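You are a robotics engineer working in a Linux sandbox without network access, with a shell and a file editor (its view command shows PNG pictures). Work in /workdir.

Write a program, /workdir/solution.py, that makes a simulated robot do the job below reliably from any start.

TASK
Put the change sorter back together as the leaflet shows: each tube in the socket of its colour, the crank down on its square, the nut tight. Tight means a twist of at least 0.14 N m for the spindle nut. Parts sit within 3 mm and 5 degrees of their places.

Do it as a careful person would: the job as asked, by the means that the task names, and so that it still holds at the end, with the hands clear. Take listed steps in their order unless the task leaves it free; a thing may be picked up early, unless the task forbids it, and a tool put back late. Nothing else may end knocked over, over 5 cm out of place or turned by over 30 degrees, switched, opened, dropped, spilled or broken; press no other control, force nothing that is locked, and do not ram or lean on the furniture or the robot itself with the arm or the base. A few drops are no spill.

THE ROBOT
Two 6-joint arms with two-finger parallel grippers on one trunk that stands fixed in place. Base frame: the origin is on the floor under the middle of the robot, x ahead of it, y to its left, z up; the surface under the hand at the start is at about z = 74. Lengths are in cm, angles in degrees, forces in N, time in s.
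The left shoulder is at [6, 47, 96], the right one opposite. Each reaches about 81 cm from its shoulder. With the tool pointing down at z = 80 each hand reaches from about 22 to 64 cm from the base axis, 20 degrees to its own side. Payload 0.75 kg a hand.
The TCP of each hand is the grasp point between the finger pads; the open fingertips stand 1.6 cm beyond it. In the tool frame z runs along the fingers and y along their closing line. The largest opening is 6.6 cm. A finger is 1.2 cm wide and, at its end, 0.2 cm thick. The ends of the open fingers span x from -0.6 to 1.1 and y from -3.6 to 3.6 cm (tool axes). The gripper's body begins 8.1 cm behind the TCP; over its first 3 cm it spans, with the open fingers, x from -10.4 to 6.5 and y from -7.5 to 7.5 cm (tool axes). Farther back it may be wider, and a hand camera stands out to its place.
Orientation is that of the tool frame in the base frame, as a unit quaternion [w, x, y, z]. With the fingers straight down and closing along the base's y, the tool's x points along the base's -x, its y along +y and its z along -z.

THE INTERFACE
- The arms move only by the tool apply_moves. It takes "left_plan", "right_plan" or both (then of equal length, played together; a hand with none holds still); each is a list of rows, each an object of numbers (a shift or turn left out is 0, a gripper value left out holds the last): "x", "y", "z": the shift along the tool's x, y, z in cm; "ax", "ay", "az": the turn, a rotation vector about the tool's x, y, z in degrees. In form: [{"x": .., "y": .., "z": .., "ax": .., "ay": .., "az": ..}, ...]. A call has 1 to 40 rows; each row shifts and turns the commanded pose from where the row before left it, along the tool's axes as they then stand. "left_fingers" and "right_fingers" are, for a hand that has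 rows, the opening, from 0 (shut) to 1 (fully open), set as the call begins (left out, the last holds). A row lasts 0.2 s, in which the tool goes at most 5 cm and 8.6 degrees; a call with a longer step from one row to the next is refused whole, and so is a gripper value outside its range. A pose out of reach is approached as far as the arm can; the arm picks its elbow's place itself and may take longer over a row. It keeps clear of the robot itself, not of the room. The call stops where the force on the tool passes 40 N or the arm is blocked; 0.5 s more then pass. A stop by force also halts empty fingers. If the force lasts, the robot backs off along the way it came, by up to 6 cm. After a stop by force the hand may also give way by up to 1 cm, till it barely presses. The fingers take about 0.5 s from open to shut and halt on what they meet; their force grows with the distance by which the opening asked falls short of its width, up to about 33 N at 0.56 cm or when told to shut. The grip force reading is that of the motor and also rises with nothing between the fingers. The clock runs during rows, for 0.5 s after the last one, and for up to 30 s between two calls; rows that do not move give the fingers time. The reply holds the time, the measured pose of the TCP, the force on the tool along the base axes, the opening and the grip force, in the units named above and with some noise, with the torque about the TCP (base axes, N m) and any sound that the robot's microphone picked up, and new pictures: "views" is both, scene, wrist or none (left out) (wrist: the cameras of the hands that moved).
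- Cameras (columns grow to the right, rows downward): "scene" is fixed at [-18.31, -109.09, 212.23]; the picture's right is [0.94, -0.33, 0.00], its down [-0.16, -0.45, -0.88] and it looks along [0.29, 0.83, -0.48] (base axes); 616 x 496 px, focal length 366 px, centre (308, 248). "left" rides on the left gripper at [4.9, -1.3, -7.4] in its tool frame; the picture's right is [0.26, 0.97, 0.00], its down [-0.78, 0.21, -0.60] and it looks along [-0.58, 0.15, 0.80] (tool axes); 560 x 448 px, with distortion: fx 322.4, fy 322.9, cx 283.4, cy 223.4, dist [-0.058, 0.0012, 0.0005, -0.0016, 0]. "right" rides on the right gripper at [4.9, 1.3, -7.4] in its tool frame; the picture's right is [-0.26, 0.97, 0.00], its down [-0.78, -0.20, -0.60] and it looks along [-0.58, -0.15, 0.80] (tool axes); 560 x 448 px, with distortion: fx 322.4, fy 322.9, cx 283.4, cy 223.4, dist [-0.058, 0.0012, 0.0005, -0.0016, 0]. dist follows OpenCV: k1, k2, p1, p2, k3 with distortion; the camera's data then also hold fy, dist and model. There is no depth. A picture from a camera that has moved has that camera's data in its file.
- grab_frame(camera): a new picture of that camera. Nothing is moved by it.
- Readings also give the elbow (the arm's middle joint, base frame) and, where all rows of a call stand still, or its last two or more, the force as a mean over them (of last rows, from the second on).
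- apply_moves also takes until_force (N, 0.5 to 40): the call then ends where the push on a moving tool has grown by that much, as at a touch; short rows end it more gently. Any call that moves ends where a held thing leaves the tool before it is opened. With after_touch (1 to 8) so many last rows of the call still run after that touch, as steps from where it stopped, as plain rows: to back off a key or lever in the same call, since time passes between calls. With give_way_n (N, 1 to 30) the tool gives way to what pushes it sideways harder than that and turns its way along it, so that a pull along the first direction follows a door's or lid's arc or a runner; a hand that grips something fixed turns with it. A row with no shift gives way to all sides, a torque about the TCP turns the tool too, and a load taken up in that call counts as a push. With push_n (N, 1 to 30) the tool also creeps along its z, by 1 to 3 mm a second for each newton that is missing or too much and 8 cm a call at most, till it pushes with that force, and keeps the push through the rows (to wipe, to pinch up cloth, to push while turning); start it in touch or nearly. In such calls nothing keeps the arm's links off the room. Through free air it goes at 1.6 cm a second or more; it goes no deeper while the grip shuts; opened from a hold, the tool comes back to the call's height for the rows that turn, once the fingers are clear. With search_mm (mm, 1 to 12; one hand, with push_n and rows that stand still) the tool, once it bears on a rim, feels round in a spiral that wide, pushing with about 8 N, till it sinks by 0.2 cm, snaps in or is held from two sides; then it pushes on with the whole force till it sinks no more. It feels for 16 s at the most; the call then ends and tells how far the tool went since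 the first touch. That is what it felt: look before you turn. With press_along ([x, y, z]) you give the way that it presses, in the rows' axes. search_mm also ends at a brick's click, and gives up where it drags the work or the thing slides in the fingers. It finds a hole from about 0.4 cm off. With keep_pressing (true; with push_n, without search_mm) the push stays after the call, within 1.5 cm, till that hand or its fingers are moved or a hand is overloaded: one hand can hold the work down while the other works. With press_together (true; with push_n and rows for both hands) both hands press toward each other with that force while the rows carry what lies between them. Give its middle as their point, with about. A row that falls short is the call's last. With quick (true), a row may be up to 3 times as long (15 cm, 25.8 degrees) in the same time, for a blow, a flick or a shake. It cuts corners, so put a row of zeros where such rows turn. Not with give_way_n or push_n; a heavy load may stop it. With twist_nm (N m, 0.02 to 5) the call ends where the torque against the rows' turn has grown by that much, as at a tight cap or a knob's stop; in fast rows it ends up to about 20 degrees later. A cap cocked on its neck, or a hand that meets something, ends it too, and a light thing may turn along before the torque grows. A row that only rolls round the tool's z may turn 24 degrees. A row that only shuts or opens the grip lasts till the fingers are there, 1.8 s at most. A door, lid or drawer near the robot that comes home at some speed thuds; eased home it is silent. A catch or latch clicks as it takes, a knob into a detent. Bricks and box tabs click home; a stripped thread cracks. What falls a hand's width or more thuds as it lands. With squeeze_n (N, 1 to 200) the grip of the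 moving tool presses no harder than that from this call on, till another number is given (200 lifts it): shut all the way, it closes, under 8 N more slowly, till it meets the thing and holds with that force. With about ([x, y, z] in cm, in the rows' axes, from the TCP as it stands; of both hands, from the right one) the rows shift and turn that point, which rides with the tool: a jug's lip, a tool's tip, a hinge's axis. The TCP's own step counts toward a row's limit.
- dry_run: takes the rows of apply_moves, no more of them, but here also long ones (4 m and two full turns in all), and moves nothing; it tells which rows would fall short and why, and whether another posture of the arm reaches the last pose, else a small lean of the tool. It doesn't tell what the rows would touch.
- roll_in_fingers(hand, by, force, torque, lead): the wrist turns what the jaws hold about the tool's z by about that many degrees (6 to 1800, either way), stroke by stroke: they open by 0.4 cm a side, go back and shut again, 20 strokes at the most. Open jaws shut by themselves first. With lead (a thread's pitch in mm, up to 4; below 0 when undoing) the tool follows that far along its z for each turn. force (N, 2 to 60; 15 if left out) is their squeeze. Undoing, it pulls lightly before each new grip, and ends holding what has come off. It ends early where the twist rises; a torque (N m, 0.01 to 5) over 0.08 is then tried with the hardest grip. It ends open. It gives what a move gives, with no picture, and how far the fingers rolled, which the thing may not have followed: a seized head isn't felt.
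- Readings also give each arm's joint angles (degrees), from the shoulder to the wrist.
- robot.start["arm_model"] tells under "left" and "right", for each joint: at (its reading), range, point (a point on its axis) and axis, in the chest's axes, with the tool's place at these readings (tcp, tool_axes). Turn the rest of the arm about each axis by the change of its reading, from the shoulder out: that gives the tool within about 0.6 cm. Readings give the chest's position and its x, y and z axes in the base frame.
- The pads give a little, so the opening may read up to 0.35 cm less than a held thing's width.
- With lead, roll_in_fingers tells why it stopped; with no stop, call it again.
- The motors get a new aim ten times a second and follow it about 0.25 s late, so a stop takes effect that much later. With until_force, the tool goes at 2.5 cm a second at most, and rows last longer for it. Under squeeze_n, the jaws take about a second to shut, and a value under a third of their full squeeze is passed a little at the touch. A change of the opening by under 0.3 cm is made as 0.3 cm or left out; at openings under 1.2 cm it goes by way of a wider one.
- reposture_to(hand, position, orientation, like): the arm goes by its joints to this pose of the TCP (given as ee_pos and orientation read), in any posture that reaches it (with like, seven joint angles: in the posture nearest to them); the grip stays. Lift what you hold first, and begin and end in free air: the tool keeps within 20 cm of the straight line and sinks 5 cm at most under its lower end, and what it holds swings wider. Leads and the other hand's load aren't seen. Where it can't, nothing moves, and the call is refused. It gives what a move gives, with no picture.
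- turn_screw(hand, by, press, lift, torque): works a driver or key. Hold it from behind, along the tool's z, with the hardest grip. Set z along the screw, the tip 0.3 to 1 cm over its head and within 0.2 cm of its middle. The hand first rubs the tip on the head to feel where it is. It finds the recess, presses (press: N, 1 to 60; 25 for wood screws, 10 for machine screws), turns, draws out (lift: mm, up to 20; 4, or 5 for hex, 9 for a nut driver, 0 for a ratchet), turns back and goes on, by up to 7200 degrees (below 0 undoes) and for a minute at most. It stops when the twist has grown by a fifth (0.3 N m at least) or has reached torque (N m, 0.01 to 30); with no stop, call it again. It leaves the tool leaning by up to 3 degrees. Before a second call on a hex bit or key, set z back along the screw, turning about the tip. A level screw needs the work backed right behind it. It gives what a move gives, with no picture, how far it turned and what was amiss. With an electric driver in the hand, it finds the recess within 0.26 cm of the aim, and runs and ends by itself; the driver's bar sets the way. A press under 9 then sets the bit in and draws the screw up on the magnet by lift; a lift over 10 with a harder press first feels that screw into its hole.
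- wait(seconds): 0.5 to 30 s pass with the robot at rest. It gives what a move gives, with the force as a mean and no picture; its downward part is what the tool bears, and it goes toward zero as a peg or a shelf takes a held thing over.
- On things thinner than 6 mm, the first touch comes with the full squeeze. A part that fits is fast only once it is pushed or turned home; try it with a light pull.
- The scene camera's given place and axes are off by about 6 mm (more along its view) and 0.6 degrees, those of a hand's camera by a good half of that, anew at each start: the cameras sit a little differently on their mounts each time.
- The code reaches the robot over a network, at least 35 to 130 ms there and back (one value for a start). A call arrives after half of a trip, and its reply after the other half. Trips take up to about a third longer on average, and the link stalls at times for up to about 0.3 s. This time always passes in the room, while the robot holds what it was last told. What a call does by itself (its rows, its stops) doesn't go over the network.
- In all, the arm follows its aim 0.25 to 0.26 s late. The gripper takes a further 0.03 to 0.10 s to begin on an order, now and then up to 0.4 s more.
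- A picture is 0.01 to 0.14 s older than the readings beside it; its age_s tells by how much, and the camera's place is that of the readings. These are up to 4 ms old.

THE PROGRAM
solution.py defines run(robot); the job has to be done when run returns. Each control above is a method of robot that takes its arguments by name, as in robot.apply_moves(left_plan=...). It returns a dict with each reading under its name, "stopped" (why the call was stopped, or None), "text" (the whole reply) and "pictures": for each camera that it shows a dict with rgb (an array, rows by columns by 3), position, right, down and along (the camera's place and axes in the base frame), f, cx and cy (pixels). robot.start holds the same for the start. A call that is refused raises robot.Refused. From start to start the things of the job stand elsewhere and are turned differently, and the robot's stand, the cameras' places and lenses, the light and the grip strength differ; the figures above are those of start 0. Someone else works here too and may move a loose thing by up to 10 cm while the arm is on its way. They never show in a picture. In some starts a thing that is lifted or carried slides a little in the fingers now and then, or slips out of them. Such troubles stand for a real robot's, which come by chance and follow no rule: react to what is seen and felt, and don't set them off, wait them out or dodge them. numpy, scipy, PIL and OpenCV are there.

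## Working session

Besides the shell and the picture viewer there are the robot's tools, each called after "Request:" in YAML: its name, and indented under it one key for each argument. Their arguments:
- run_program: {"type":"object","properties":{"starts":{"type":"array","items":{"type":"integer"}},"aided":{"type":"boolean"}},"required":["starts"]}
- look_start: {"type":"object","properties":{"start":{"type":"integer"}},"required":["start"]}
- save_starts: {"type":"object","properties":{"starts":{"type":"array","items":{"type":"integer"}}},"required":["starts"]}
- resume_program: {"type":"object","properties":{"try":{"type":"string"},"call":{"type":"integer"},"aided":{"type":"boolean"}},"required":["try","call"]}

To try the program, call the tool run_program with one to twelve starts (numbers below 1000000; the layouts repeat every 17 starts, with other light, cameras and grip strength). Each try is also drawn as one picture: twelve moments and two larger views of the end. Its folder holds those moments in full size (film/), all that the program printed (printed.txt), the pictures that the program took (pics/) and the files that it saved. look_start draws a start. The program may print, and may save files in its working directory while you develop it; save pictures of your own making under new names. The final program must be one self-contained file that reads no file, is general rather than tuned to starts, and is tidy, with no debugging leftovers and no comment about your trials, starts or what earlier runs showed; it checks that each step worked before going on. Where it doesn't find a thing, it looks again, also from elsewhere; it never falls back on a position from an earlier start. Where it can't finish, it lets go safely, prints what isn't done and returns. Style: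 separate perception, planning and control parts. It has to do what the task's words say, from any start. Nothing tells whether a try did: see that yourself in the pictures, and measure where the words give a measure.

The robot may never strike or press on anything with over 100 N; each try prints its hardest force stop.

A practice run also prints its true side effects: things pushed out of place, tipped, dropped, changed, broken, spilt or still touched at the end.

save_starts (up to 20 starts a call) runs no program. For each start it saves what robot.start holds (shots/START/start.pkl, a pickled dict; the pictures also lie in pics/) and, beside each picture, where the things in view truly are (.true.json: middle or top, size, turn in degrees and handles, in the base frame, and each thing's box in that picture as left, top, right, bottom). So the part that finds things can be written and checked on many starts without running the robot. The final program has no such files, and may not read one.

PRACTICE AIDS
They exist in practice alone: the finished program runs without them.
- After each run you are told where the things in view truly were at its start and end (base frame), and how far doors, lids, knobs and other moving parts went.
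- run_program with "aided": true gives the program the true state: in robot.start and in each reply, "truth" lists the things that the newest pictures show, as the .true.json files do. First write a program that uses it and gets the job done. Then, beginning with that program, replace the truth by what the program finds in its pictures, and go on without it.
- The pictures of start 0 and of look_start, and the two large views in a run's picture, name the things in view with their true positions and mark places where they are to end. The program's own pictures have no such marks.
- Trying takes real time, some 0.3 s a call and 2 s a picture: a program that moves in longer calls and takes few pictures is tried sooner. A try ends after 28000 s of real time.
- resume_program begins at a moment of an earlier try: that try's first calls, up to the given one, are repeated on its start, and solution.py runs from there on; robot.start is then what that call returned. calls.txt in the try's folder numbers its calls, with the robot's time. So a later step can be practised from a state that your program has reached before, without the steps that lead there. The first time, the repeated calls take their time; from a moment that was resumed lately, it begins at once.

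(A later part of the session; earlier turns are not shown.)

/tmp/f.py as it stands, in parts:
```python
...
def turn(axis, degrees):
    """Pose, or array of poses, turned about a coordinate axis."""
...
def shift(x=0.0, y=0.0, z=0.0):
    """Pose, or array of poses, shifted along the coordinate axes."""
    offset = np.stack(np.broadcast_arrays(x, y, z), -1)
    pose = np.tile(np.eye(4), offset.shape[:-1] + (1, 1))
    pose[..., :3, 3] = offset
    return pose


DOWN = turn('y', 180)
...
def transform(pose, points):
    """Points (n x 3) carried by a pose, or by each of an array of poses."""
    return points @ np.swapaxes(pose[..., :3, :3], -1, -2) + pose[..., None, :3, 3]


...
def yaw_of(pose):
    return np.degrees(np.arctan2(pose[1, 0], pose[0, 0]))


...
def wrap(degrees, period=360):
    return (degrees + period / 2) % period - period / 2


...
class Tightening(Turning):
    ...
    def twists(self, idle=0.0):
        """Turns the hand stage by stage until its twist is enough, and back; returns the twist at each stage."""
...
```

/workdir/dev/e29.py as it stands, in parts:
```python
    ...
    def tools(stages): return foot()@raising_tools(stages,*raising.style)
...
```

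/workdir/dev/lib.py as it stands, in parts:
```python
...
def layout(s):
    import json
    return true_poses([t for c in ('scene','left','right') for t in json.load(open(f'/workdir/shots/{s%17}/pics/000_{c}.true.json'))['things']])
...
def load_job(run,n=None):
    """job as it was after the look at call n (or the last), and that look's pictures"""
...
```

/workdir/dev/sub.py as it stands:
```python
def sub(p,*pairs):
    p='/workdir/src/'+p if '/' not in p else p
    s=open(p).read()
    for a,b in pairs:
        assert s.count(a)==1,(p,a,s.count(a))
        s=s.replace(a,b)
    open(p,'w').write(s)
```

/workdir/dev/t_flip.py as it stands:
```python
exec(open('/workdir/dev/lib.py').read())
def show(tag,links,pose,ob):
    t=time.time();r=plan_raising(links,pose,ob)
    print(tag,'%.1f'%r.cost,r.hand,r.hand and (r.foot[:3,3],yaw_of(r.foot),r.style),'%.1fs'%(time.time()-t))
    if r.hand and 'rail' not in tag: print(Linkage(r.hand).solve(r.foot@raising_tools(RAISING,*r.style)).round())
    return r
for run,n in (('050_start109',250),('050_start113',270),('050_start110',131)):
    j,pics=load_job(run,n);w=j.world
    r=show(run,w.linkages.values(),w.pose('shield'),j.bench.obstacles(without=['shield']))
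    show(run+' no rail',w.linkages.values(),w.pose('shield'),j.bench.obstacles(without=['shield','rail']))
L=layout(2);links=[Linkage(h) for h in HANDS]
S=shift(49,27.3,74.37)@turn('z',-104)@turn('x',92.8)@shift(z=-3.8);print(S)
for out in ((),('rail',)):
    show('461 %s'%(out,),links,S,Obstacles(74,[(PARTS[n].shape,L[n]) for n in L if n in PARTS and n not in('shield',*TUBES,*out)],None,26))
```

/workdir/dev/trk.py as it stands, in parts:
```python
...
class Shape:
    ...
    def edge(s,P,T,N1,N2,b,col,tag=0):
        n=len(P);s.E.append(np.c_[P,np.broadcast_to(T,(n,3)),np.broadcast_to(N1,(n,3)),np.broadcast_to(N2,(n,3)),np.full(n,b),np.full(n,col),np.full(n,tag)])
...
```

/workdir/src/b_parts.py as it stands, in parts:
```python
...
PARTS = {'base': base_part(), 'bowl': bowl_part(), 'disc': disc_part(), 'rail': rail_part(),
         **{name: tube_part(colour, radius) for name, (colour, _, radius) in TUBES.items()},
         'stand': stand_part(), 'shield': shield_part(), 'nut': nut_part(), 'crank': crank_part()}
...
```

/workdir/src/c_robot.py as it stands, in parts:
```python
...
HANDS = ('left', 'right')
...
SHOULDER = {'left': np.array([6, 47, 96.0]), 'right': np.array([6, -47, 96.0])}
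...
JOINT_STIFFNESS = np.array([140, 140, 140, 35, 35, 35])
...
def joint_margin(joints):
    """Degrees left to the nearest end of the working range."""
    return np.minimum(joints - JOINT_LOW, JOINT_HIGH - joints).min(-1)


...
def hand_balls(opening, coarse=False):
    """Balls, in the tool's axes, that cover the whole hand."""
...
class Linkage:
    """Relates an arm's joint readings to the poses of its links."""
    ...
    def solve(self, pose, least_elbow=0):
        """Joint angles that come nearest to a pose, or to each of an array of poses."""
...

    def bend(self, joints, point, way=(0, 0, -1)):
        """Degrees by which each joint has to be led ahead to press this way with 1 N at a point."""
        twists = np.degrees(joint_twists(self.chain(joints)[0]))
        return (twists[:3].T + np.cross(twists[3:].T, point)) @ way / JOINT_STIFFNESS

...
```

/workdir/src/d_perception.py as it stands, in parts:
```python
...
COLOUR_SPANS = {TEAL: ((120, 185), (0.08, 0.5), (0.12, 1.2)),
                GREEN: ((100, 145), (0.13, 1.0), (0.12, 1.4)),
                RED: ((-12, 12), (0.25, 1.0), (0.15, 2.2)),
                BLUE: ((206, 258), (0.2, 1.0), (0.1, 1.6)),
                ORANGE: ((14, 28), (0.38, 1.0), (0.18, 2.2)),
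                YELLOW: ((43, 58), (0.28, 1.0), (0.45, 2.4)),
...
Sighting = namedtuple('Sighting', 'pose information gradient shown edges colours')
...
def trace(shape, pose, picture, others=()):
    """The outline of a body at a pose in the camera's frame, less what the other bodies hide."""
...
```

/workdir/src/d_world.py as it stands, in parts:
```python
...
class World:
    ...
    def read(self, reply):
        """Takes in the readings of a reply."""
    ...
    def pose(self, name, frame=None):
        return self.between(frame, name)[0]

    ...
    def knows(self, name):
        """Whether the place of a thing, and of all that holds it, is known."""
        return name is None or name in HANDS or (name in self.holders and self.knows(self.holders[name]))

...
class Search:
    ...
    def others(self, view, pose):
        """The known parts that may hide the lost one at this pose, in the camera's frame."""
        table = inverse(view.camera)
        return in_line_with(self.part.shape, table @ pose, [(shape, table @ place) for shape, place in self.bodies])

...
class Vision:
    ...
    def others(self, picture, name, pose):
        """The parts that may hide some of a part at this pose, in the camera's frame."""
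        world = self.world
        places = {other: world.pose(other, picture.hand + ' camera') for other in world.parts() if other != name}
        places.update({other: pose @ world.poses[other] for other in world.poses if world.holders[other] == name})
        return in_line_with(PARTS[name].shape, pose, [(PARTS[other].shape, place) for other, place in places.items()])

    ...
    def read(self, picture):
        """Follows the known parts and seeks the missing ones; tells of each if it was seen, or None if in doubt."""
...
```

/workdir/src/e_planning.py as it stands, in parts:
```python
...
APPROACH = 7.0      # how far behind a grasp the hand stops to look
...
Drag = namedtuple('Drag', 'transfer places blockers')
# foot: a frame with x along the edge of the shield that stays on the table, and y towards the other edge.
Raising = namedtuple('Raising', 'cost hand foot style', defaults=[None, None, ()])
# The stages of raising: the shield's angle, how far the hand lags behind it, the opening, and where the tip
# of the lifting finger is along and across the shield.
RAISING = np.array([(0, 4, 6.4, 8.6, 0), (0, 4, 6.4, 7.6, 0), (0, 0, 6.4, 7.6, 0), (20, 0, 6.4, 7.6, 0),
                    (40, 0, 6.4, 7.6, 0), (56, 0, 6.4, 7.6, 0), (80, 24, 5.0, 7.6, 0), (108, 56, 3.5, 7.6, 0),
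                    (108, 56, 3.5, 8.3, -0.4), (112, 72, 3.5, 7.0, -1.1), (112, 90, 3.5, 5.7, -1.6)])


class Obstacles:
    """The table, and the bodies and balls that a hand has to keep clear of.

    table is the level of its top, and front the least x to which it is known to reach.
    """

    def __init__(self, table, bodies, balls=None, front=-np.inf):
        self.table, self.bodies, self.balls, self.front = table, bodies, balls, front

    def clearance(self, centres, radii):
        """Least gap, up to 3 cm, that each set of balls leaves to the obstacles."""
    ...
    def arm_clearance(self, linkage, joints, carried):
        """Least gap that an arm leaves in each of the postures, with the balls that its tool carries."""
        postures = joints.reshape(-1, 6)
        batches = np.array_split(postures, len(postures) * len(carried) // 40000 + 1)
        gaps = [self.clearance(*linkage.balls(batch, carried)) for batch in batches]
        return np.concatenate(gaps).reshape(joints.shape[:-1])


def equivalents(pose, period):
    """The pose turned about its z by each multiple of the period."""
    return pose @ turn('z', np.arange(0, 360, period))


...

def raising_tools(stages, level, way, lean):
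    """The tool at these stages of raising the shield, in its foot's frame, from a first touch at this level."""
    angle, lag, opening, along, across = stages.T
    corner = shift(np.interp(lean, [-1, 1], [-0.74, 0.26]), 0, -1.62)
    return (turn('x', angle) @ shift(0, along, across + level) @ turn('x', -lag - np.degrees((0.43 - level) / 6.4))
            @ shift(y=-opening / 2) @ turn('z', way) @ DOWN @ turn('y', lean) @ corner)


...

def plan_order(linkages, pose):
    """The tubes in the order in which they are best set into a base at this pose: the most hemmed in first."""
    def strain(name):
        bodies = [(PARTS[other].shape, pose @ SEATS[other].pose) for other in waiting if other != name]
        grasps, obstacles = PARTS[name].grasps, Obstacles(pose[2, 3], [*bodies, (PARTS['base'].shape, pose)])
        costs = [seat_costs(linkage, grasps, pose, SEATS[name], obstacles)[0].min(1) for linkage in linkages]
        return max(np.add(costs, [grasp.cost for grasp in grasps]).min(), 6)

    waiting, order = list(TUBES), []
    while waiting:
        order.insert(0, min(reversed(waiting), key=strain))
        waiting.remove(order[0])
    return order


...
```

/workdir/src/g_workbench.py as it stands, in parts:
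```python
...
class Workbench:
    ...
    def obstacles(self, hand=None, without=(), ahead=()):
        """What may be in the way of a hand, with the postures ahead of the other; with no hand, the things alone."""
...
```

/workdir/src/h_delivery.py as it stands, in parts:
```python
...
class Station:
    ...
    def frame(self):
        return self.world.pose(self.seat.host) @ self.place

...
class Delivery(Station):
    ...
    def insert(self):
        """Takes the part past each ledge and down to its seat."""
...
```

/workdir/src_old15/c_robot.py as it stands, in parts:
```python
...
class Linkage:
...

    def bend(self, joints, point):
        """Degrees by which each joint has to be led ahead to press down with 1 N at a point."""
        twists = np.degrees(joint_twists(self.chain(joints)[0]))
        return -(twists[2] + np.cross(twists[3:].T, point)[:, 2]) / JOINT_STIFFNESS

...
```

View /workdir/v/a.png

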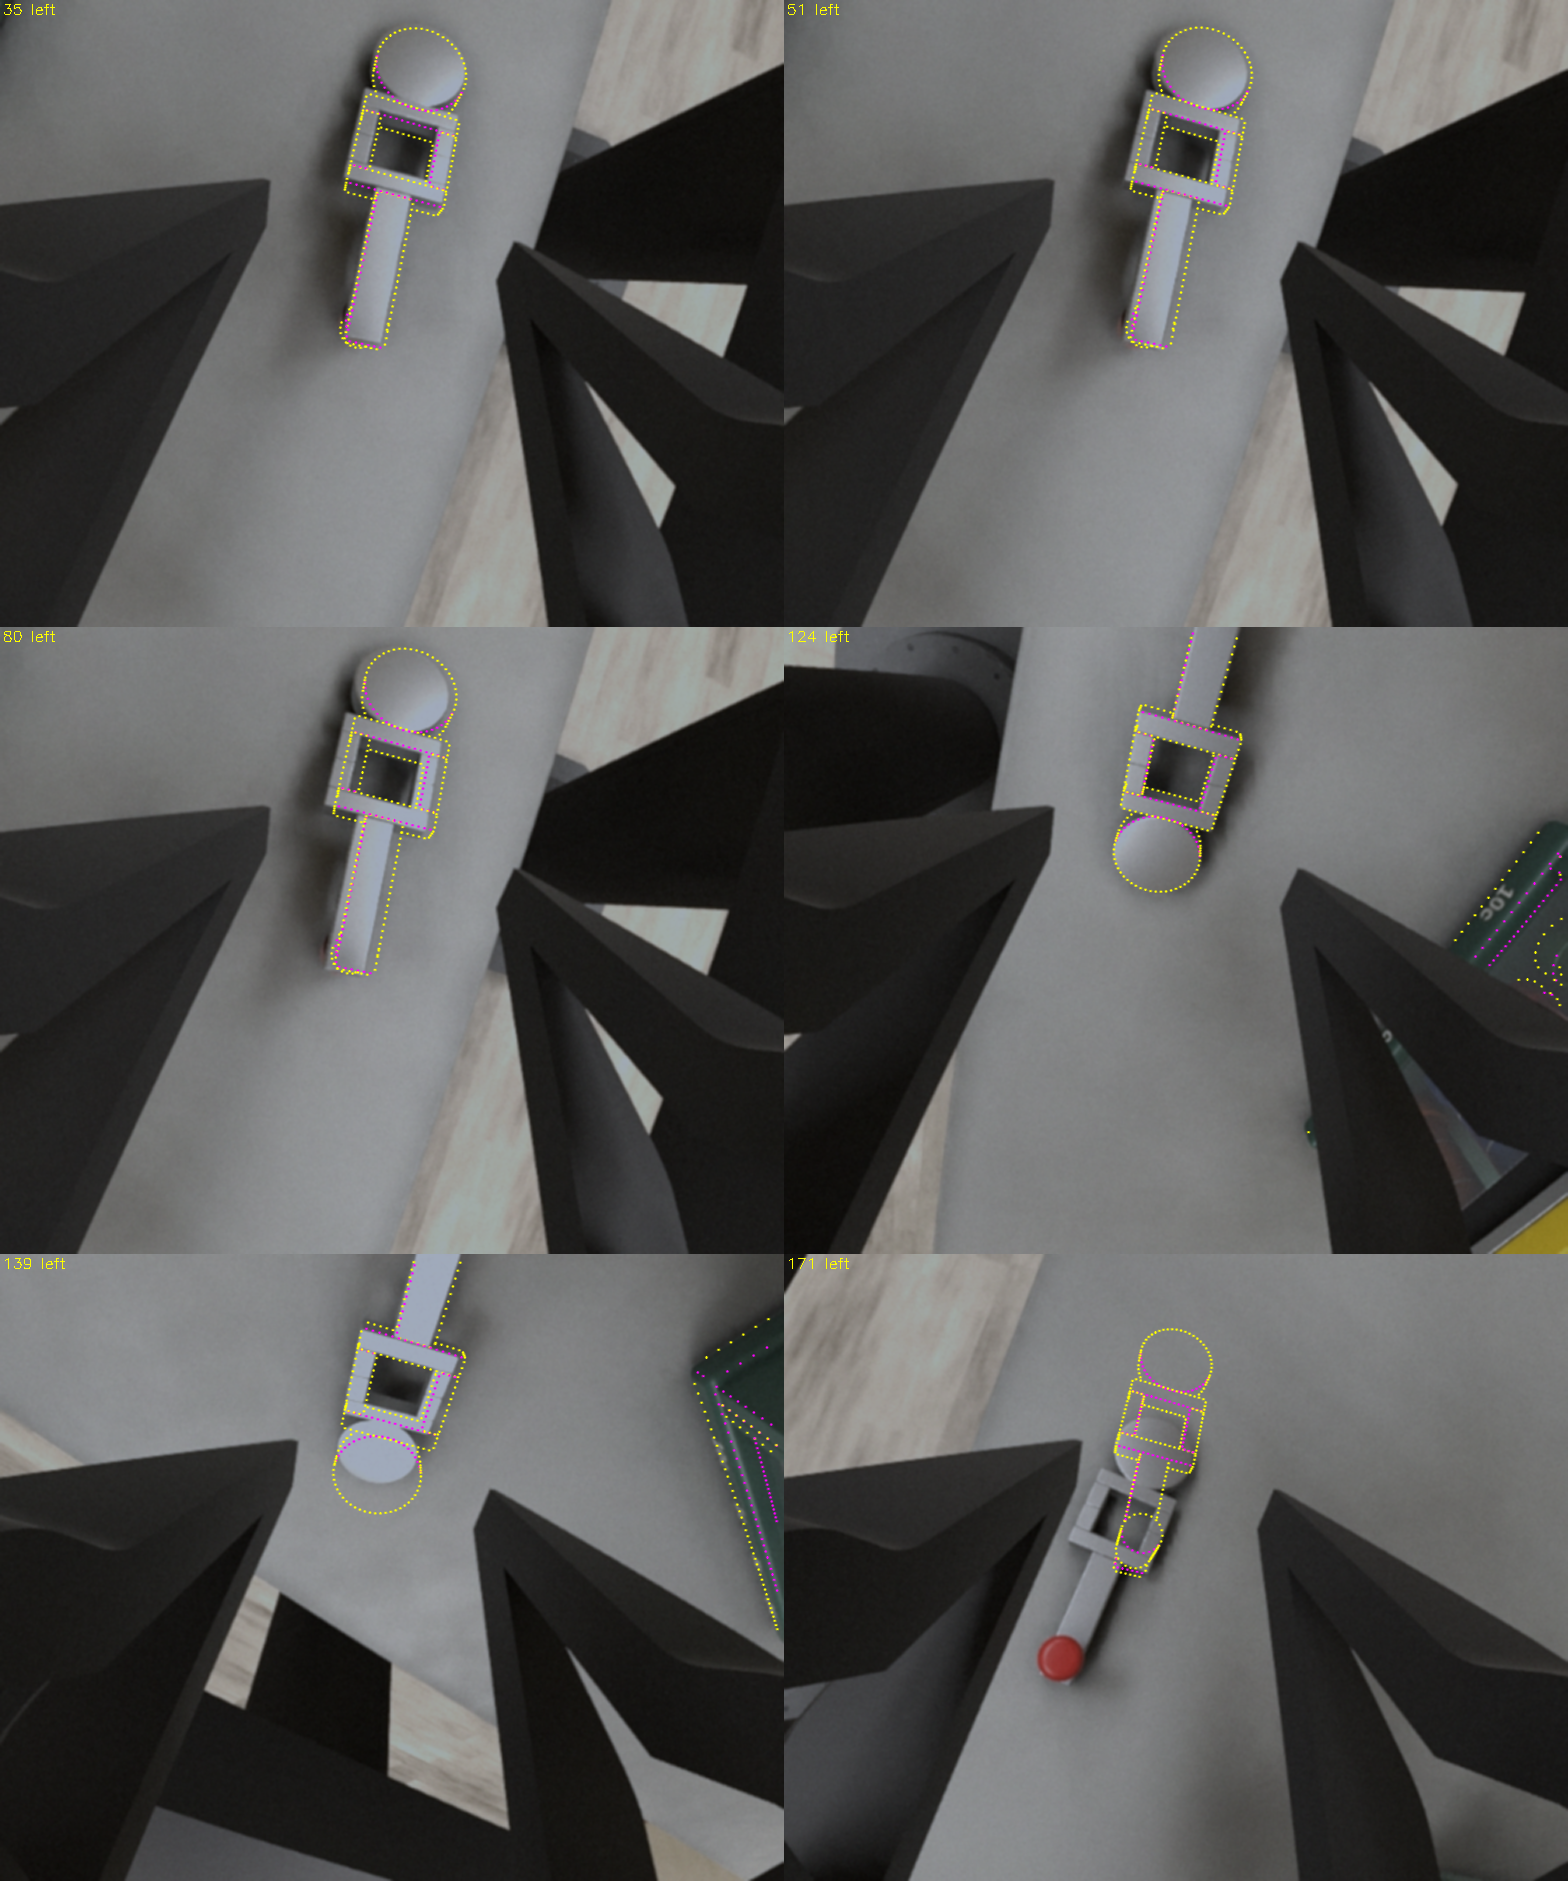

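```bash
cd /workdir; sed -n 1,244p src/d_perception.py | grep -n -i -B3 -A14 "colours\|COLOUR" | sed -n 1,150p
```

```text
5-# =============================================================================
6-
7-# Spans of hue (degrees), saturation and brightness, against the table as grey of brightness 1.
8:COLOUR_SPANS = {TEAL: ((120, 185), (0.08, 0.5), (0.12, 1.2)),
9-                GREEN: ((100, 145), (0.13, 1.0), (0.12, 1.4)),
10-                RED: ((-12, 12), (0.25, 1.0), (0.15, 2.2)),
11-                BLUE: ((206, 258), (0.2, 1.0), (0.1, 1.6)),
12-                ORANGE: ((14, 28), (0.38, 1.0), (0.18, 2.2)),
13-                YELLOW: ((43, 58), (0.28, 1.0), (0.45, 2.4)),
14-                CREAM: ((32, 60), (0.09, 0.32), (0.45, 1.9)),
15-                BLACK: ((-60, 300), (0.0, 0.3), (0.0, 0.58)),
16-                BRASS: ((34, 60), (0.34, 1.0), (0.3, 2.4)),
17-                WOOD: ((26, 35), (0.27, 0.62), (0.5, 1.8))}
18-
19-# The visible points of an outline: in the body's axes, and in the picture with their normals.
20:Trace = namedtuple('Trace', 'points pixels normals weights colours shown')
21-# pose: the body in the camera's frame; information and gradient: what the picture tells about
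22:# a twist of it; shown: the share of the outline in view; edges, colours: the shares that match.
23:Sighting = namedtuple('Sighting', 'pose information gradient shown edges colours')
24-
25-
26-class Lens:
27-    """Projection of a hand camera."""
28-
29-    def __init__(self, data):
30-        self.focal = np.array([data['f'], data.get('fy', data['f'])])
31-        self.centre = np.array([data['cx'], data['cy']])
32-        self.distortion = np.array(data.get('dist', np.zeros(5)), float)
33-        self.size = np.array(data['rgb'].shape[1::-1])
34-
35-    def project(self, points):
36-        x, y = np.moveaxis(points[..., :2] / np.maximum(points[..., 2:], 0.3), -1, 0)
37-        k1, k2, p1, p2, k3 = self.distortion
--
83-
84-
85-def edge_worth(slope, level):
86:    """How surely, from 0 to 1, a slope of colour at this brightness is an edge."""
87-    contrast = (slope / (0.02 + 0.05 * level)) ** 2
88-    return contrast / (contrast + 2)
89-
90-
91-class Picture:
92:    """A hand camera's picture, scaled to the table's colour."""
93-
94-    def __init__(self, hand, lens, rgb, white, cover):
95-        self.hand, self.lens, self.cover = hand, lens, cover
96-        self.image = cv2.GaussianBlur(rgb / white, (0, 0), 0.6).astype(np.float32)
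97-        across, down = slopes(self.image)
98-        xx, xy, yy = (cv2.transform(a * b, np.ones((1, 3))) for a, b in
99-                      ((across, across), (across, down), (down, down)))
100-        worth = edge_worth(np.sqrt(xx + yy), cv2.cvtColor(self.image, cv2.COLOR_RGB2GRAY)) / (xx + yy + 1e-9)
101-        # Twice an edge's direction, as a vector, so that crossing edges cancel out.
102-        self.edge_field = cv2.GaussianBlur(cv2.merge([(xx - yy) * worth, 2 * xy * worth]), (0, 0), 1.5)
103-        self.hsv = cv2.cvtColor(cv2.GaussianBlur(self.image, (0, 0), 0.7), cv2.COLOR_RGB2HSV)
104-        self.hsv[..., 0] = (self.hsv[..., 0] + 60) % 360 - 60
105-        self._masks, self._borders = {}, {}
106-
107:    def mask(self, colour):
108:        if colour not in self._masks:
109:            low, high = np.array(COLOUR_SPANS[colour], float).T
110:            self._masks[colour] = (cv2.inRange(self.hsv, low, high) > 0).astype(np.float32)
111:        return self._masks[colour]
112-
113:    def border_field(self, colour):
114:        """Vectors that point out of the patches of a colour, about 1 long at their borders."""
115:        if colour not in self._borders:
116:            self._borders[colour] = -6.0 * cv2.merge(slopes(cv2.GaussianBlur(self.mask(colour), (0, 0), 2.5)))
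117:        return self._borders[colour]
118-
119:    def blobs(self, colour, within=1):
120:        """Middles and areas of the patches of a colour, largest first."""
121:        mask = (self.mask(colour) * np.isinf(self.cover) * within).astype(np.uint8)
122-        mask = cv2.morphologyEx(mask, cv2.MORPH_CLOSE, np.ones((3, 3), np.uint8))
123-        _, _, stats, middles = cv2.connectedComponentsWithStats(mask)
124-        order = [i for i in 1 + np.argsort(-stats[1:, 4]) if stats[i, 4] >= 25]
125-        return middles[order], stats[order, 4]
126-
127-
128-def trace(shape, pose, picture, others=()):
129-    """The outline of a body at a pose in the camera's frame, less what the other bodies hide."""
130-    lens, eye = picture.lens, inverse(pose)[:3, 3]
131-    outline = shape.outline(eye)
132-    seen = np.flatnonzero(~shape.hides(outline.probes, eye))
133-    whole = len(seen)
134-    seen = seen[lens.sees(transform(pose, outline.points[seen]), picture.cover)]
135-    for other, other_pose in others:
136-        local = transform(inverse(other_pose) @ pose, np.vstack([outline.probes[seen], eye]))
137-        seen = seen[~other.hides(local[:-1], local[-1])]
138:    points, tangents, outward, rim, colours, _ = (column[seen] for column in outline)
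139-    placed = transform(pose, points)
140-    pixels = lens.project(placed)
141-    along, out = (100 * (lens.project(transform(pose, points + 0.01 * way)) - pixels)
142-                  for way in (tangents, outward))
143-    normals = unit(along) @ [[0, 1], [-1, 0]]
144-    normals *= np.where((out * normals).sum(1, keepdims=True) < 0, -1, 1)
145-    kept = np.linalg.norm(along, axis=1) * placed[:, 2] > 0.25 * lens.focal[0]
146:    weights = np.where(rim, 1.0, 0.4) * np.where(colours == GLASS, 0.3, 1.0)
147:    columns = points, pixels, normals, weights, np.where(rim, colours, ANY)
148-    return Trace(*(column[kept] for column in columns), len(seen) / max(whole, 1))
149-
150-
151-def pixel_slopes(lens, pose, points):
152-    """How the pixels of a body's points move with a twist of its pose (n x 2 x 6)."""
153-    placed = transform(pose, points)
154-    pixels = lens.project(placed)
155-    shifts = np.stack([1e3 * (lens.project(placed + 1e-3 * axis) - pixels) for axis in pose[:3, :3].T], -1)
156-    return np.concatenate([shifts, np.cross(points[:, None], shifts)], -1)
157-
158-
159-def seek_outline(shape, pose, spread, picture, others, random):
160-    """The pose, within its covariance, whose outline lies best on the picture; and its score."""
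161-    found = trace(shape, pose, picture, others)
162-    if len(found.points) < 8:
163-        return pose, -np.inf
164:    points, pixels, normals, weights, colours = (column[::len(found.points) // 110 + 1] for column in found[:5])
165-    motion = pixel_slopes(picture.lens, pose, points)
166-    doubled = np.c_[normals[:, 0] ** 2 - normals[:, 1] ** 2, 2 * normals.prod(1)]
167-    root = np.linalg.cholesky(spread)
168-    best, width = np.zeros(6), 1.3 * np.eye(6)
169-    for count in (900, 300, 200, 200):
170-        draws = np.vstack([best, best + random.standard_normal((count, 6)) @ width.T])
171-        moved = pixels + (draws @ (motion @ root).reshape(-1, 6).T).reshape(len(draws), -1, 2)
172-        match = np.einsum('kni,ni->kn', sample(picture.edge_field, moved), doubled)
173:        for colour in set(colours) & set(COLOUR_SPANS):
174:            chosen = colours == colour
175:            match[:, chosen] += np.einsum('kni,ni->kn', sample(picture.border_field(colour), moved[:, chosen]),
176-                                          normals[chosen])
177-        scores = match @ weights / weights.sum() - 0.004 * (draws ** 2).sum(1)
178-        order = np.argsort(-scores)
179-        best, leaders = draws[order[0]], draws[order[:24]]
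180-        width = np.linalg.cholesky(0.6 * np.cov(leaders.T) + 0.05 * width @ width.T)
181-    return pose @ twist_pose(root @ best), scores.max() * found.shown ** 0.5
182-
183-
184-def edge_candidates(picture, found, reach):
185-    """Offsets and worths of the edges that cross each point's normal."""
186-    steps = np.arange(-reach - 1, reach + 1.01, 0.5)
187-    lines = found.pixels[:, None] + steps[:, None] * found.normals[:, None]
188-    sideways = (found.normals @ [[0, 1], [-1, 0]])[:, None]
189-    profile = sum(sample(picture.image, lines + aside * sideways) for aside in (-1.2, 0, 1.2)) / 3
--
214-            step += np.linalg.solve(information + prior, weighted @ miss - prior @ (strain + step))
215-        pose = pose @ twist_pose(step)
216-    inside = found.pixels + ((motion @ step - 2.0)[:, None] * found.normals)
217:    matches = [sample(picture.mask(colour), inside[None, found.colours == colour])[0]
218:               for colour in set(found.colours) & set(COLOUR_SPANS)]
219-    return Sighting(pose, information, prior @ (strain + step), found.shown,
220-                    (worth / (1 + miss ** 2)).sum() / found.weights.sum(),
221-                    np.concatenate(matches).mean() if matches else 0.6)
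```

```bash
cd /workdir; sed -n 196,224p src/d_perception.py; cat > dev/t_share.py <<'EOF'
exec(open('/workdir/dev/lib.py').read())
for run,calls in (('075_start462',(35,51,57,80,141,143,171,179,181,191,198)),):
    R=records(run)
    import functools
    records=lambda r,R=R:R
    for n in calls:
        j,pics=load_job(run,n)
        for p in pics:
            for name in ('crank','rail','shield'):
                if not j.world.knows(name): continue
                T=j.world.pose(name,p.hand+' camera');f=trace(PARTS[name].shape,T,p,j.bench.vision.others(p,name,T))
                if len(f.points)>8: print(n,p.hand,name,len(f.points),np.isin(f.colours,list(COLOUR_SPANS)).sum(),'%.2f'%f.shown)
EOF
python3 dev/t_share.py
```

```text
def fit_outline(shape, pose, expected, spread, picture, others, reaches=(6, 3)):
    """Draws a pose onto the picture's edges, held to the expected one by its covariance."""
    prior = np.linalg.inv(spread)
    for reach in reaches:
        found = trace(shape, pose, picture, others)
        if len(found.points) < 8:
            return None
        offsets, worths = edge_candidates(picture, found, reach)
        motion = np.einsum('ni,nij->nj', found.normals, pixel_slopes(picture.lens, pose, found.points))
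        strain, step = pose_twist(inverse(expected) @ pose), np.zeros(6)
        rows = np.arange(len(motion))
        for scale in np.repeat(np.maximum(reach * np.array([0.5, 0.35, 0.25, 0.2]), 0.6), 2):
            misses = offsets - (motion @ step)[:, None]
            chosen = (worths / (1 + (misses / scale) ** 2)).argmax(1)
            miss, worth = misses[rows, chosen], found.weights * worths[rows, chosen]
            weighted = motion.T * worth / (1 + (miss / scale) ** 2) ** 2 / max(1, scale ** 2)
            information = weighted @ motion
            step += np.linalg.solve(information + prior, weighted @ miss - prior @ (strain + step))
        pose = pose @ twist_pose(step)
    inside = found.pixels + ((motion @ step - 2.0)[:, None] * found.normals)
    matches = [sample(picture.mask(colour), inside[None, found.colours == colour])[0]
               for colour in set(found.colours) & set(COLOUR_SPANS)]
    return Sighting(pose, information, prior @ (strain + step), found.shown,
                    (worth / (1 + miss ** 2)).sum() / found.weights.sum(),
                    np.concatenate(matches).mean() if matches else 0.6)


class Fingers:
35 left crank 346 12 1.00
51 left crank 346 12 1.00
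57 left crank 346 12 1.00
80 left crank 346 12 1.00
141 left crank 327 7 1.00
141 left rail 63 25 0.10
143 left crank 330 9 1.00
143 left rail 54 18 0.09
143 left shield 77 12 0.18
171 left crank 368 44 1.00
179 left crank 317 26 0.88
181 left crank 305 23 0.86
191 left crank 270 19 0.77
191 right crank 254 35 0.73
191 right rail 542 130 0.89
191 right shield 172 57 0.40
198 left crank 292 19 0.78
198 right crank 355 35 0.96
198 right rail 543 130 0.89
198 right shield 172 57 0.40
```

```bash
cd /workdir; python3 - <<'EOF'
import sys;sys.path.insert(0,'/workdir/dev')
from sub import sub
sub('d_perception.py',("""    return Sighting(pose, information, prior @ (strain + step), found.shown,
                    (worth / (1 + miss ** 2)).sum() / found.weights.sum(),
                    np.concatenate(matches).mean() if matches else 0.6)""",
"""    telling = sum(map(len, matches)) > 0.045 * len(inside)      # a mere sliver of colour tells nothing
    return Sighting(pose, information, prior @ (strain + step), found.shown,
                    (worth / (1 + miss ** 2)).sum() / found.weights.sum(),
                    np.concatenate(matches).mean() if telling else 0.6)"""))
EOF
cat > dev/t_feas.py <<'EOF'
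exec(open('/workdir/dev/lib.py').read())
links=[Linkage(h) for h in HANDS]
for s in range(17):
    L=layout(s);S=L['stand'];d=S[:2,3]-SHOULDER['left' if S[1,3]>0 else 'right'][:2]
    print(s,'stand',S[:2,3],'dist %.0f'%np.linalg.norm(d),'axis vs radial %.0f'%abs(wrap(yaw_of(S)-np.degrees(np.arctan2(d[1],d[0])),180)),'rail',L['rail'][:2,3],'%.0f'%abs(wrap(yaw_of(L['rail'])-yaw_of(S),180)),'base',L['base'][:2,3])
EOF
python3 dev/t_feas.py; grep -l "held thing left" runs/*/printed.txt runs/*/log.txt 2>/dev/null | wc -l; grep -H "found shield" runs/0[3-7]*/log.txt | grep -v "start1[01][0-9]/" | cut -c1-170
```

```text
0 stand [56.8 43.4] dist 51 axis vs radial 81 rail [39.1 41.3] 1 base [36.8 13.2]
1 stand [69.4 20.8] dist 69 axis vs radial 52 rail [36.2 16.2] 74 base [54.  -0.4]
2 stand [53.1 22.7] dist 53 axis vs radial 81 rail [40.3 32.5] 20 base [40.4 -5.1]
3 stand [58.9 29.8] dist 56 axis vs radial 81 rail [47.  34.2] 8 base [52.5  6.2]
4 stand [58.7 29.3] dist 56 axis vs radial 42 rail [43.7 26. ] 39 base [46.5  0.8]
5 stand [46.4 19. ] dist 49 axis vs radial 75 rail [35.5 16.7] 27 base [46.8 -5. ]
6 stand [62.2 24.8] dist 60 axis vs radial 80 rail [46.1 24.2] 55 base [56.8  0. ]
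7 stand [62.1 26.9] dist 60 axis vs radial 44 rail [42.3 25.4] 30 base [46.   2.3]
8 stand [68.1 18.1] dist 68 axis vs radial 70 rail [36.6  1.6] 23 base [56.6 -4.2]
9 stand [55.2 28.2] dist 53 axis vs radial 69 rail [42.9 25.3] 36 base [49.1  1.9]
10 stand [54.4 21.3] dist 55 axis vs radial 56 rail [44.7 22.3] 12 base [50.5 -0.3]
11 stand [72.1 24.3] dist 70 axis vs radial 89 rail [50.3 25.4] 17 base [53.7  2.8]
12 stand [66.5 37. ] dist 61 axis vs radial 74 rail [46. 40.] 0 base [54.9 11.9]
13 stand [57.  29.9] dist 54 axis vs radial 84 rail [46.7 31.9] 5 base [45.2  4.8]
14 stand [63.4 17.5] dist 65 axis vs radial 70 rail [46.2 24.9] 28 base [54.9 -3. ]
15 stand [60.9 32.6] dist 57 axis vs radial 65 rail [44.2 30.2] 7 base [50.8  4.2]
16 stand [50.8 35.1] dist 46 axis vs radial 87 rail [39.7 37.8] 25 base [52.   4.5]
69
runs/037_start319/log.txt:149  387 found shield stand [57.06 30.69  0.36] z [-0.05  0.01  1.  ] yaw 78.28 1.37
runs/041_start341/log.txt:185  467 found shield table [71.15 20.57  2.62] z [ 0.9   0.25 -0.34] yaw 105.68 1.37
runs/066_start440/log.txt:130  306 found shield stand [60.53 33.62  0.3 ] z [-0.07 -0.01  1.  ] yaw 99.90 1.52
runs/068_start433/log.txt:168  556 found shield table [46.03 14.23  1.22] z [-0.4  -0.92 -0.01] yaw -23.41 2.30
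```

```bash
cd /workdir; python3 - <<'EOF'
import sys,re;sys.path.insert(0,'/workdir/dev')
from sub import sub
sub('c_robot.py',('''    def bend(self, joints, point, way=(0, 0, -1)):
        """Degrees by which each joint has to be led ahead to press this way with 1 N at a point."""''',
'''    def bend(self, joints, point):
        """Degrees by which each joint has to be led ahead to press down with 1 N at a point."""'''),
('''        return (twists[:3].T + np.cross(twists[3:].T, point)) @ way / JOINT_STIFFNESS''',
'''        return -(twists[:3].T + np.cross(twists[3:].T, point))[:, 2] / JOINT_STIFFNESS'''))
s=open('src/e_planning.py').read()
a=s.index("# foot: a frame with x along");b=s.index("class Obstacles")
s=s[:a]+'''# foot: a frame with x along the edge of the shield that stays on the table, and y towards the other edge.
Raising = namedtuple('Raising', 'cost hand foot style', defaults=[None, None, ()])
# A shield that lies flat is too wide to be pinched. One finger presses on its face while the other lifts its edge,
# then rolls it past the upright, so that it falls between the two. The stages: its angle, how far the hand lags
# behind it, the opening, where the tip of the lifting finger is along and across it, and the press in N.
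RAISING = np.array([(0, 7, 6.5, 8.6, 0.07, 0), (0, 7, 6.5, 7.6, 0.07, 0), (0, 3, 6.5, 7.6, 0.07, 8),
                    (26, 3, 6.5, 7.6, 0.07, 8), (52, 3, 6.5, 7.6, 0.07, 8), (61, 4, 5.5, 7.6, 0.07, 7),
                    (70, 4, 4.6, 7.6, 0.07, 6), (79, 5, 3.8, 7.6, 0.07, 5), (92, 18, 3.8, 7.6, 0.07, 5),
                    (104, 32, 3.8, 7.6, 0.07, 5), (112, 46, 3.8, 8.0, 0, 0), (122, 90, 3.8, 5.2, -1.71, 0)])


'''+s[b:]
a=s.index("def raising_tools");b=s.index("def plan_order")
s=s[:a]+'''def raising_tools(stages, slope, way, lean):
    """The tool at these stages of raising the shield from this slope, in its foot's frame."""
    angle, lag, opening, along, across, _ = stages.T
    corner = shift(np.interp(lean, [-1, 1], [-0.74, 0.26]), 0, -1.62)
    return (turn('x', np.maximum(angle, slope)) @ shift(0, along, across) @ turn('x', -lag) @ shift(y=-opening / 2)
            @ turn('z', way) @ DOWN @ turn('y', lean) @ corner)


def raising_cost(linkage, tools, obstacles):
    """Cost of taking an arm through the stages of raising the shield, on which its wrist may roll far round."""
    joints = linkage.solve(np.array([tools[0] @ shift(z=-APPROACH), *tools]))
    margin = min(joint_margin(joints[[0, -1]]).min(), joint_margin(joints * [1, 1, 0.95, 0.72, 1, 1]).min())
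    if margin < 1 or np.abs(np.diff(joints, axis=0)).max() > 100:
        return np.inf
    room = min(obstacles.arm_clearance(linkage, posture, hand_balls(opening))
               for posture, opening in zip(joints[1:], RAISING[:, 2]))
    return 12 / margin + 4 * max(1 - room / 0.8, 0) ** 2 if room > 0.02 else np.inf


def plan_raising(linkages, pose, obstacles):
    """The best way to turn up the shield, which lies flat at this pose, about one of its long edges."""
    middle = transform(pose, PARTS['shield'].shape.centre[None])[0]
    flat, raisings = shift(*middle[:2], obstacles.table) @ turn('z', yaw_of(pose)), [Raising(np.inf)]
    sheet = np.array([(x, y, 0.2) for x in np.linspace(-8.2, 8.2, 12) for y in (0.1, 4, 7.6)])
    for foot in equivalents(flat, 180) @ shift(y=-3.8):
        if obstacles.clearance(transform(foot @ turn('x', [45, 90, 135]), sheet), 0).min() < 0.1:
            continue
        for linkage, x, *style in product(linkages, np.arange(-4.5, 5, 1.5), (0, 2.7), (0, 180), range(-36, 37, 9)):
            cost = raising_cost(linkage, foot @ shift(x) @ raising_tools(RAISING, *style), obstacles)
            cost += (x / 3) ** 2 + style[0] + (style[2] / 20) ** 2 + 8 * (foot[:3, 1] @ pose[:3, 2] < 0)
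            raisings.append(Raising(cost, linkage.hand, foot @ shift(x), style))
    return min(raisings, key=lambda raising: raising.cost)


'''+s[b:]
open('src/e_planning.py','w').write(s)
EOF
git diff --no-index src_old15/c_robot.py src/c_robot.py | head -30
cat >> dev/t_flip.py <<'EOF'
steps=np.linspace(8,11,13);st=np.array([np.interp(steps,range(len(RAISING)),c) for c in RAISING.T]).T
for row,T in zip(st,raising_tools(st,0,0,0)):
    p=transform(T,np.array([(0,row[2]/2,1.62),(0,-row[2]/2,1.62)]))[:,1:]
    print(row, 'T ang %.0f r %.1f  P ang %.0f r %.1f'%tuple(v for q in p for v in (np.degrees(np.arctan2(q[1],q[0])),np.linalg.norm(q))))
EOF
time python3 dev/t_flip.py
```

```text
050_start109 inf None None 0.7s
050_start109 no rail 17.7 left (array([49.9 , 29.09, 73.96]), np.float64(-58.51166102900894), [2.7, 0, -18]) 0.6s
050_start113 inf None None 0.1s
050_start113 no rail inf None None 0.1s
050_start110 inf None None 0.0s
050_start110 no rail 16.8 left (array([42.61, 12.49, 73.96]), np.float64(-117.64375079819905), [0, 180, 36]) 0.4s
[[-0.24 -0.05 -0.97 52.68]
 [-0.97  0.01  0.24 26.38]
 [ 0.    1.   -0.05 74.56]
 [ 0.    0.    0.    1.  ]]
461 () 15.3 left (array([45.31, 28.22, 74.  ]), np.float64(-104.0), [2.7, 0, 9]) 0.6s
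[[-27.  46.  76.   9.  64.  73.]
 [-28.  45.  80.   9.  62.  72.]
 [-28.  43.  85.  11.  56.  70.]
 [-31.  31. 109.  38.  26.  39.]
 [-36.  29. 128. 128.  33. -59.]
 [-38.  31. 132. 137.  44. -70.]
 [-40.  35. 135. 141.  58. -79.]
 [-41.  39. 136. 143.  71. -85.]
 [-43.  39. 139. 141.  73. -86.]
 [-45.  38. 142. 140.  72. -87.]
 [-45.  32. 145. 138.  64. -83.]
 [-37.  19. 130.  80.  21. -10.]]
461 ('rail',) 15.2 left (array([45.31, 28.22, 74.  ]), np.float64(-104.0), [2.7, 0, 9]) 0.5s
[92.   18.    3.8   7.6   0.07  5.  ] T ang 93 r 7.6  P ang 109 r 4.2
[95.   21.5   3.8   7.6   0.07  5.  ] T ang 96 r 7.6  P ang 115 r 4.3
[98.   25.    3.8   7.6   0.07  5.  ] T ang 99 r 7.6  P ang 120 r 4.5
[101.    28.5    3.8    7.6    0.07   5.  ] T ang 102 r 7.6  P ang 125 r 4.7
[104.    32.     3.8    7.6    0.07   5.  ] T ang 105 r 7.6  P ang 129 r 4.8
[106.    35.5    3.8    7.7    0.05   3.75] T ang 106 r 7.7  P ang 132 r 5.1
[108.    39.     3.8    7.8    0.04   2.5 ] T ang 108 r 7.8  P ang 135 r 5.4
[110.    42.5    3.8    7.9    0.02   1.25] T ang 110 r 7.9  P ang 137 r 5.7
[112.   46.    3.8   8.    0.    0. ] T ang 112 r 8.0  P ang 139 r 6.0
[114.5   57.     3.8    7.3   -0.43   0.  ] T ang 111 r 7.3  P ang 142 r 5.9
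[117.    68.     3.8    6.6   -0.85   0.  ] T ang 110 r 6.7  P ang 144 r 5.8
[119.5   79.     3.8    5.9   -1.28   0.  ] T ang 107 r 6.0  P ang 145 r 5.7
[122.    90.     3.8    5.2   -1.71   0.  ] T ang 104 r 5.5  P ang 144 r 5.6bash: git: command not found

real	0m10.696s
user	0m10.018s
sys	0m0.441s
```

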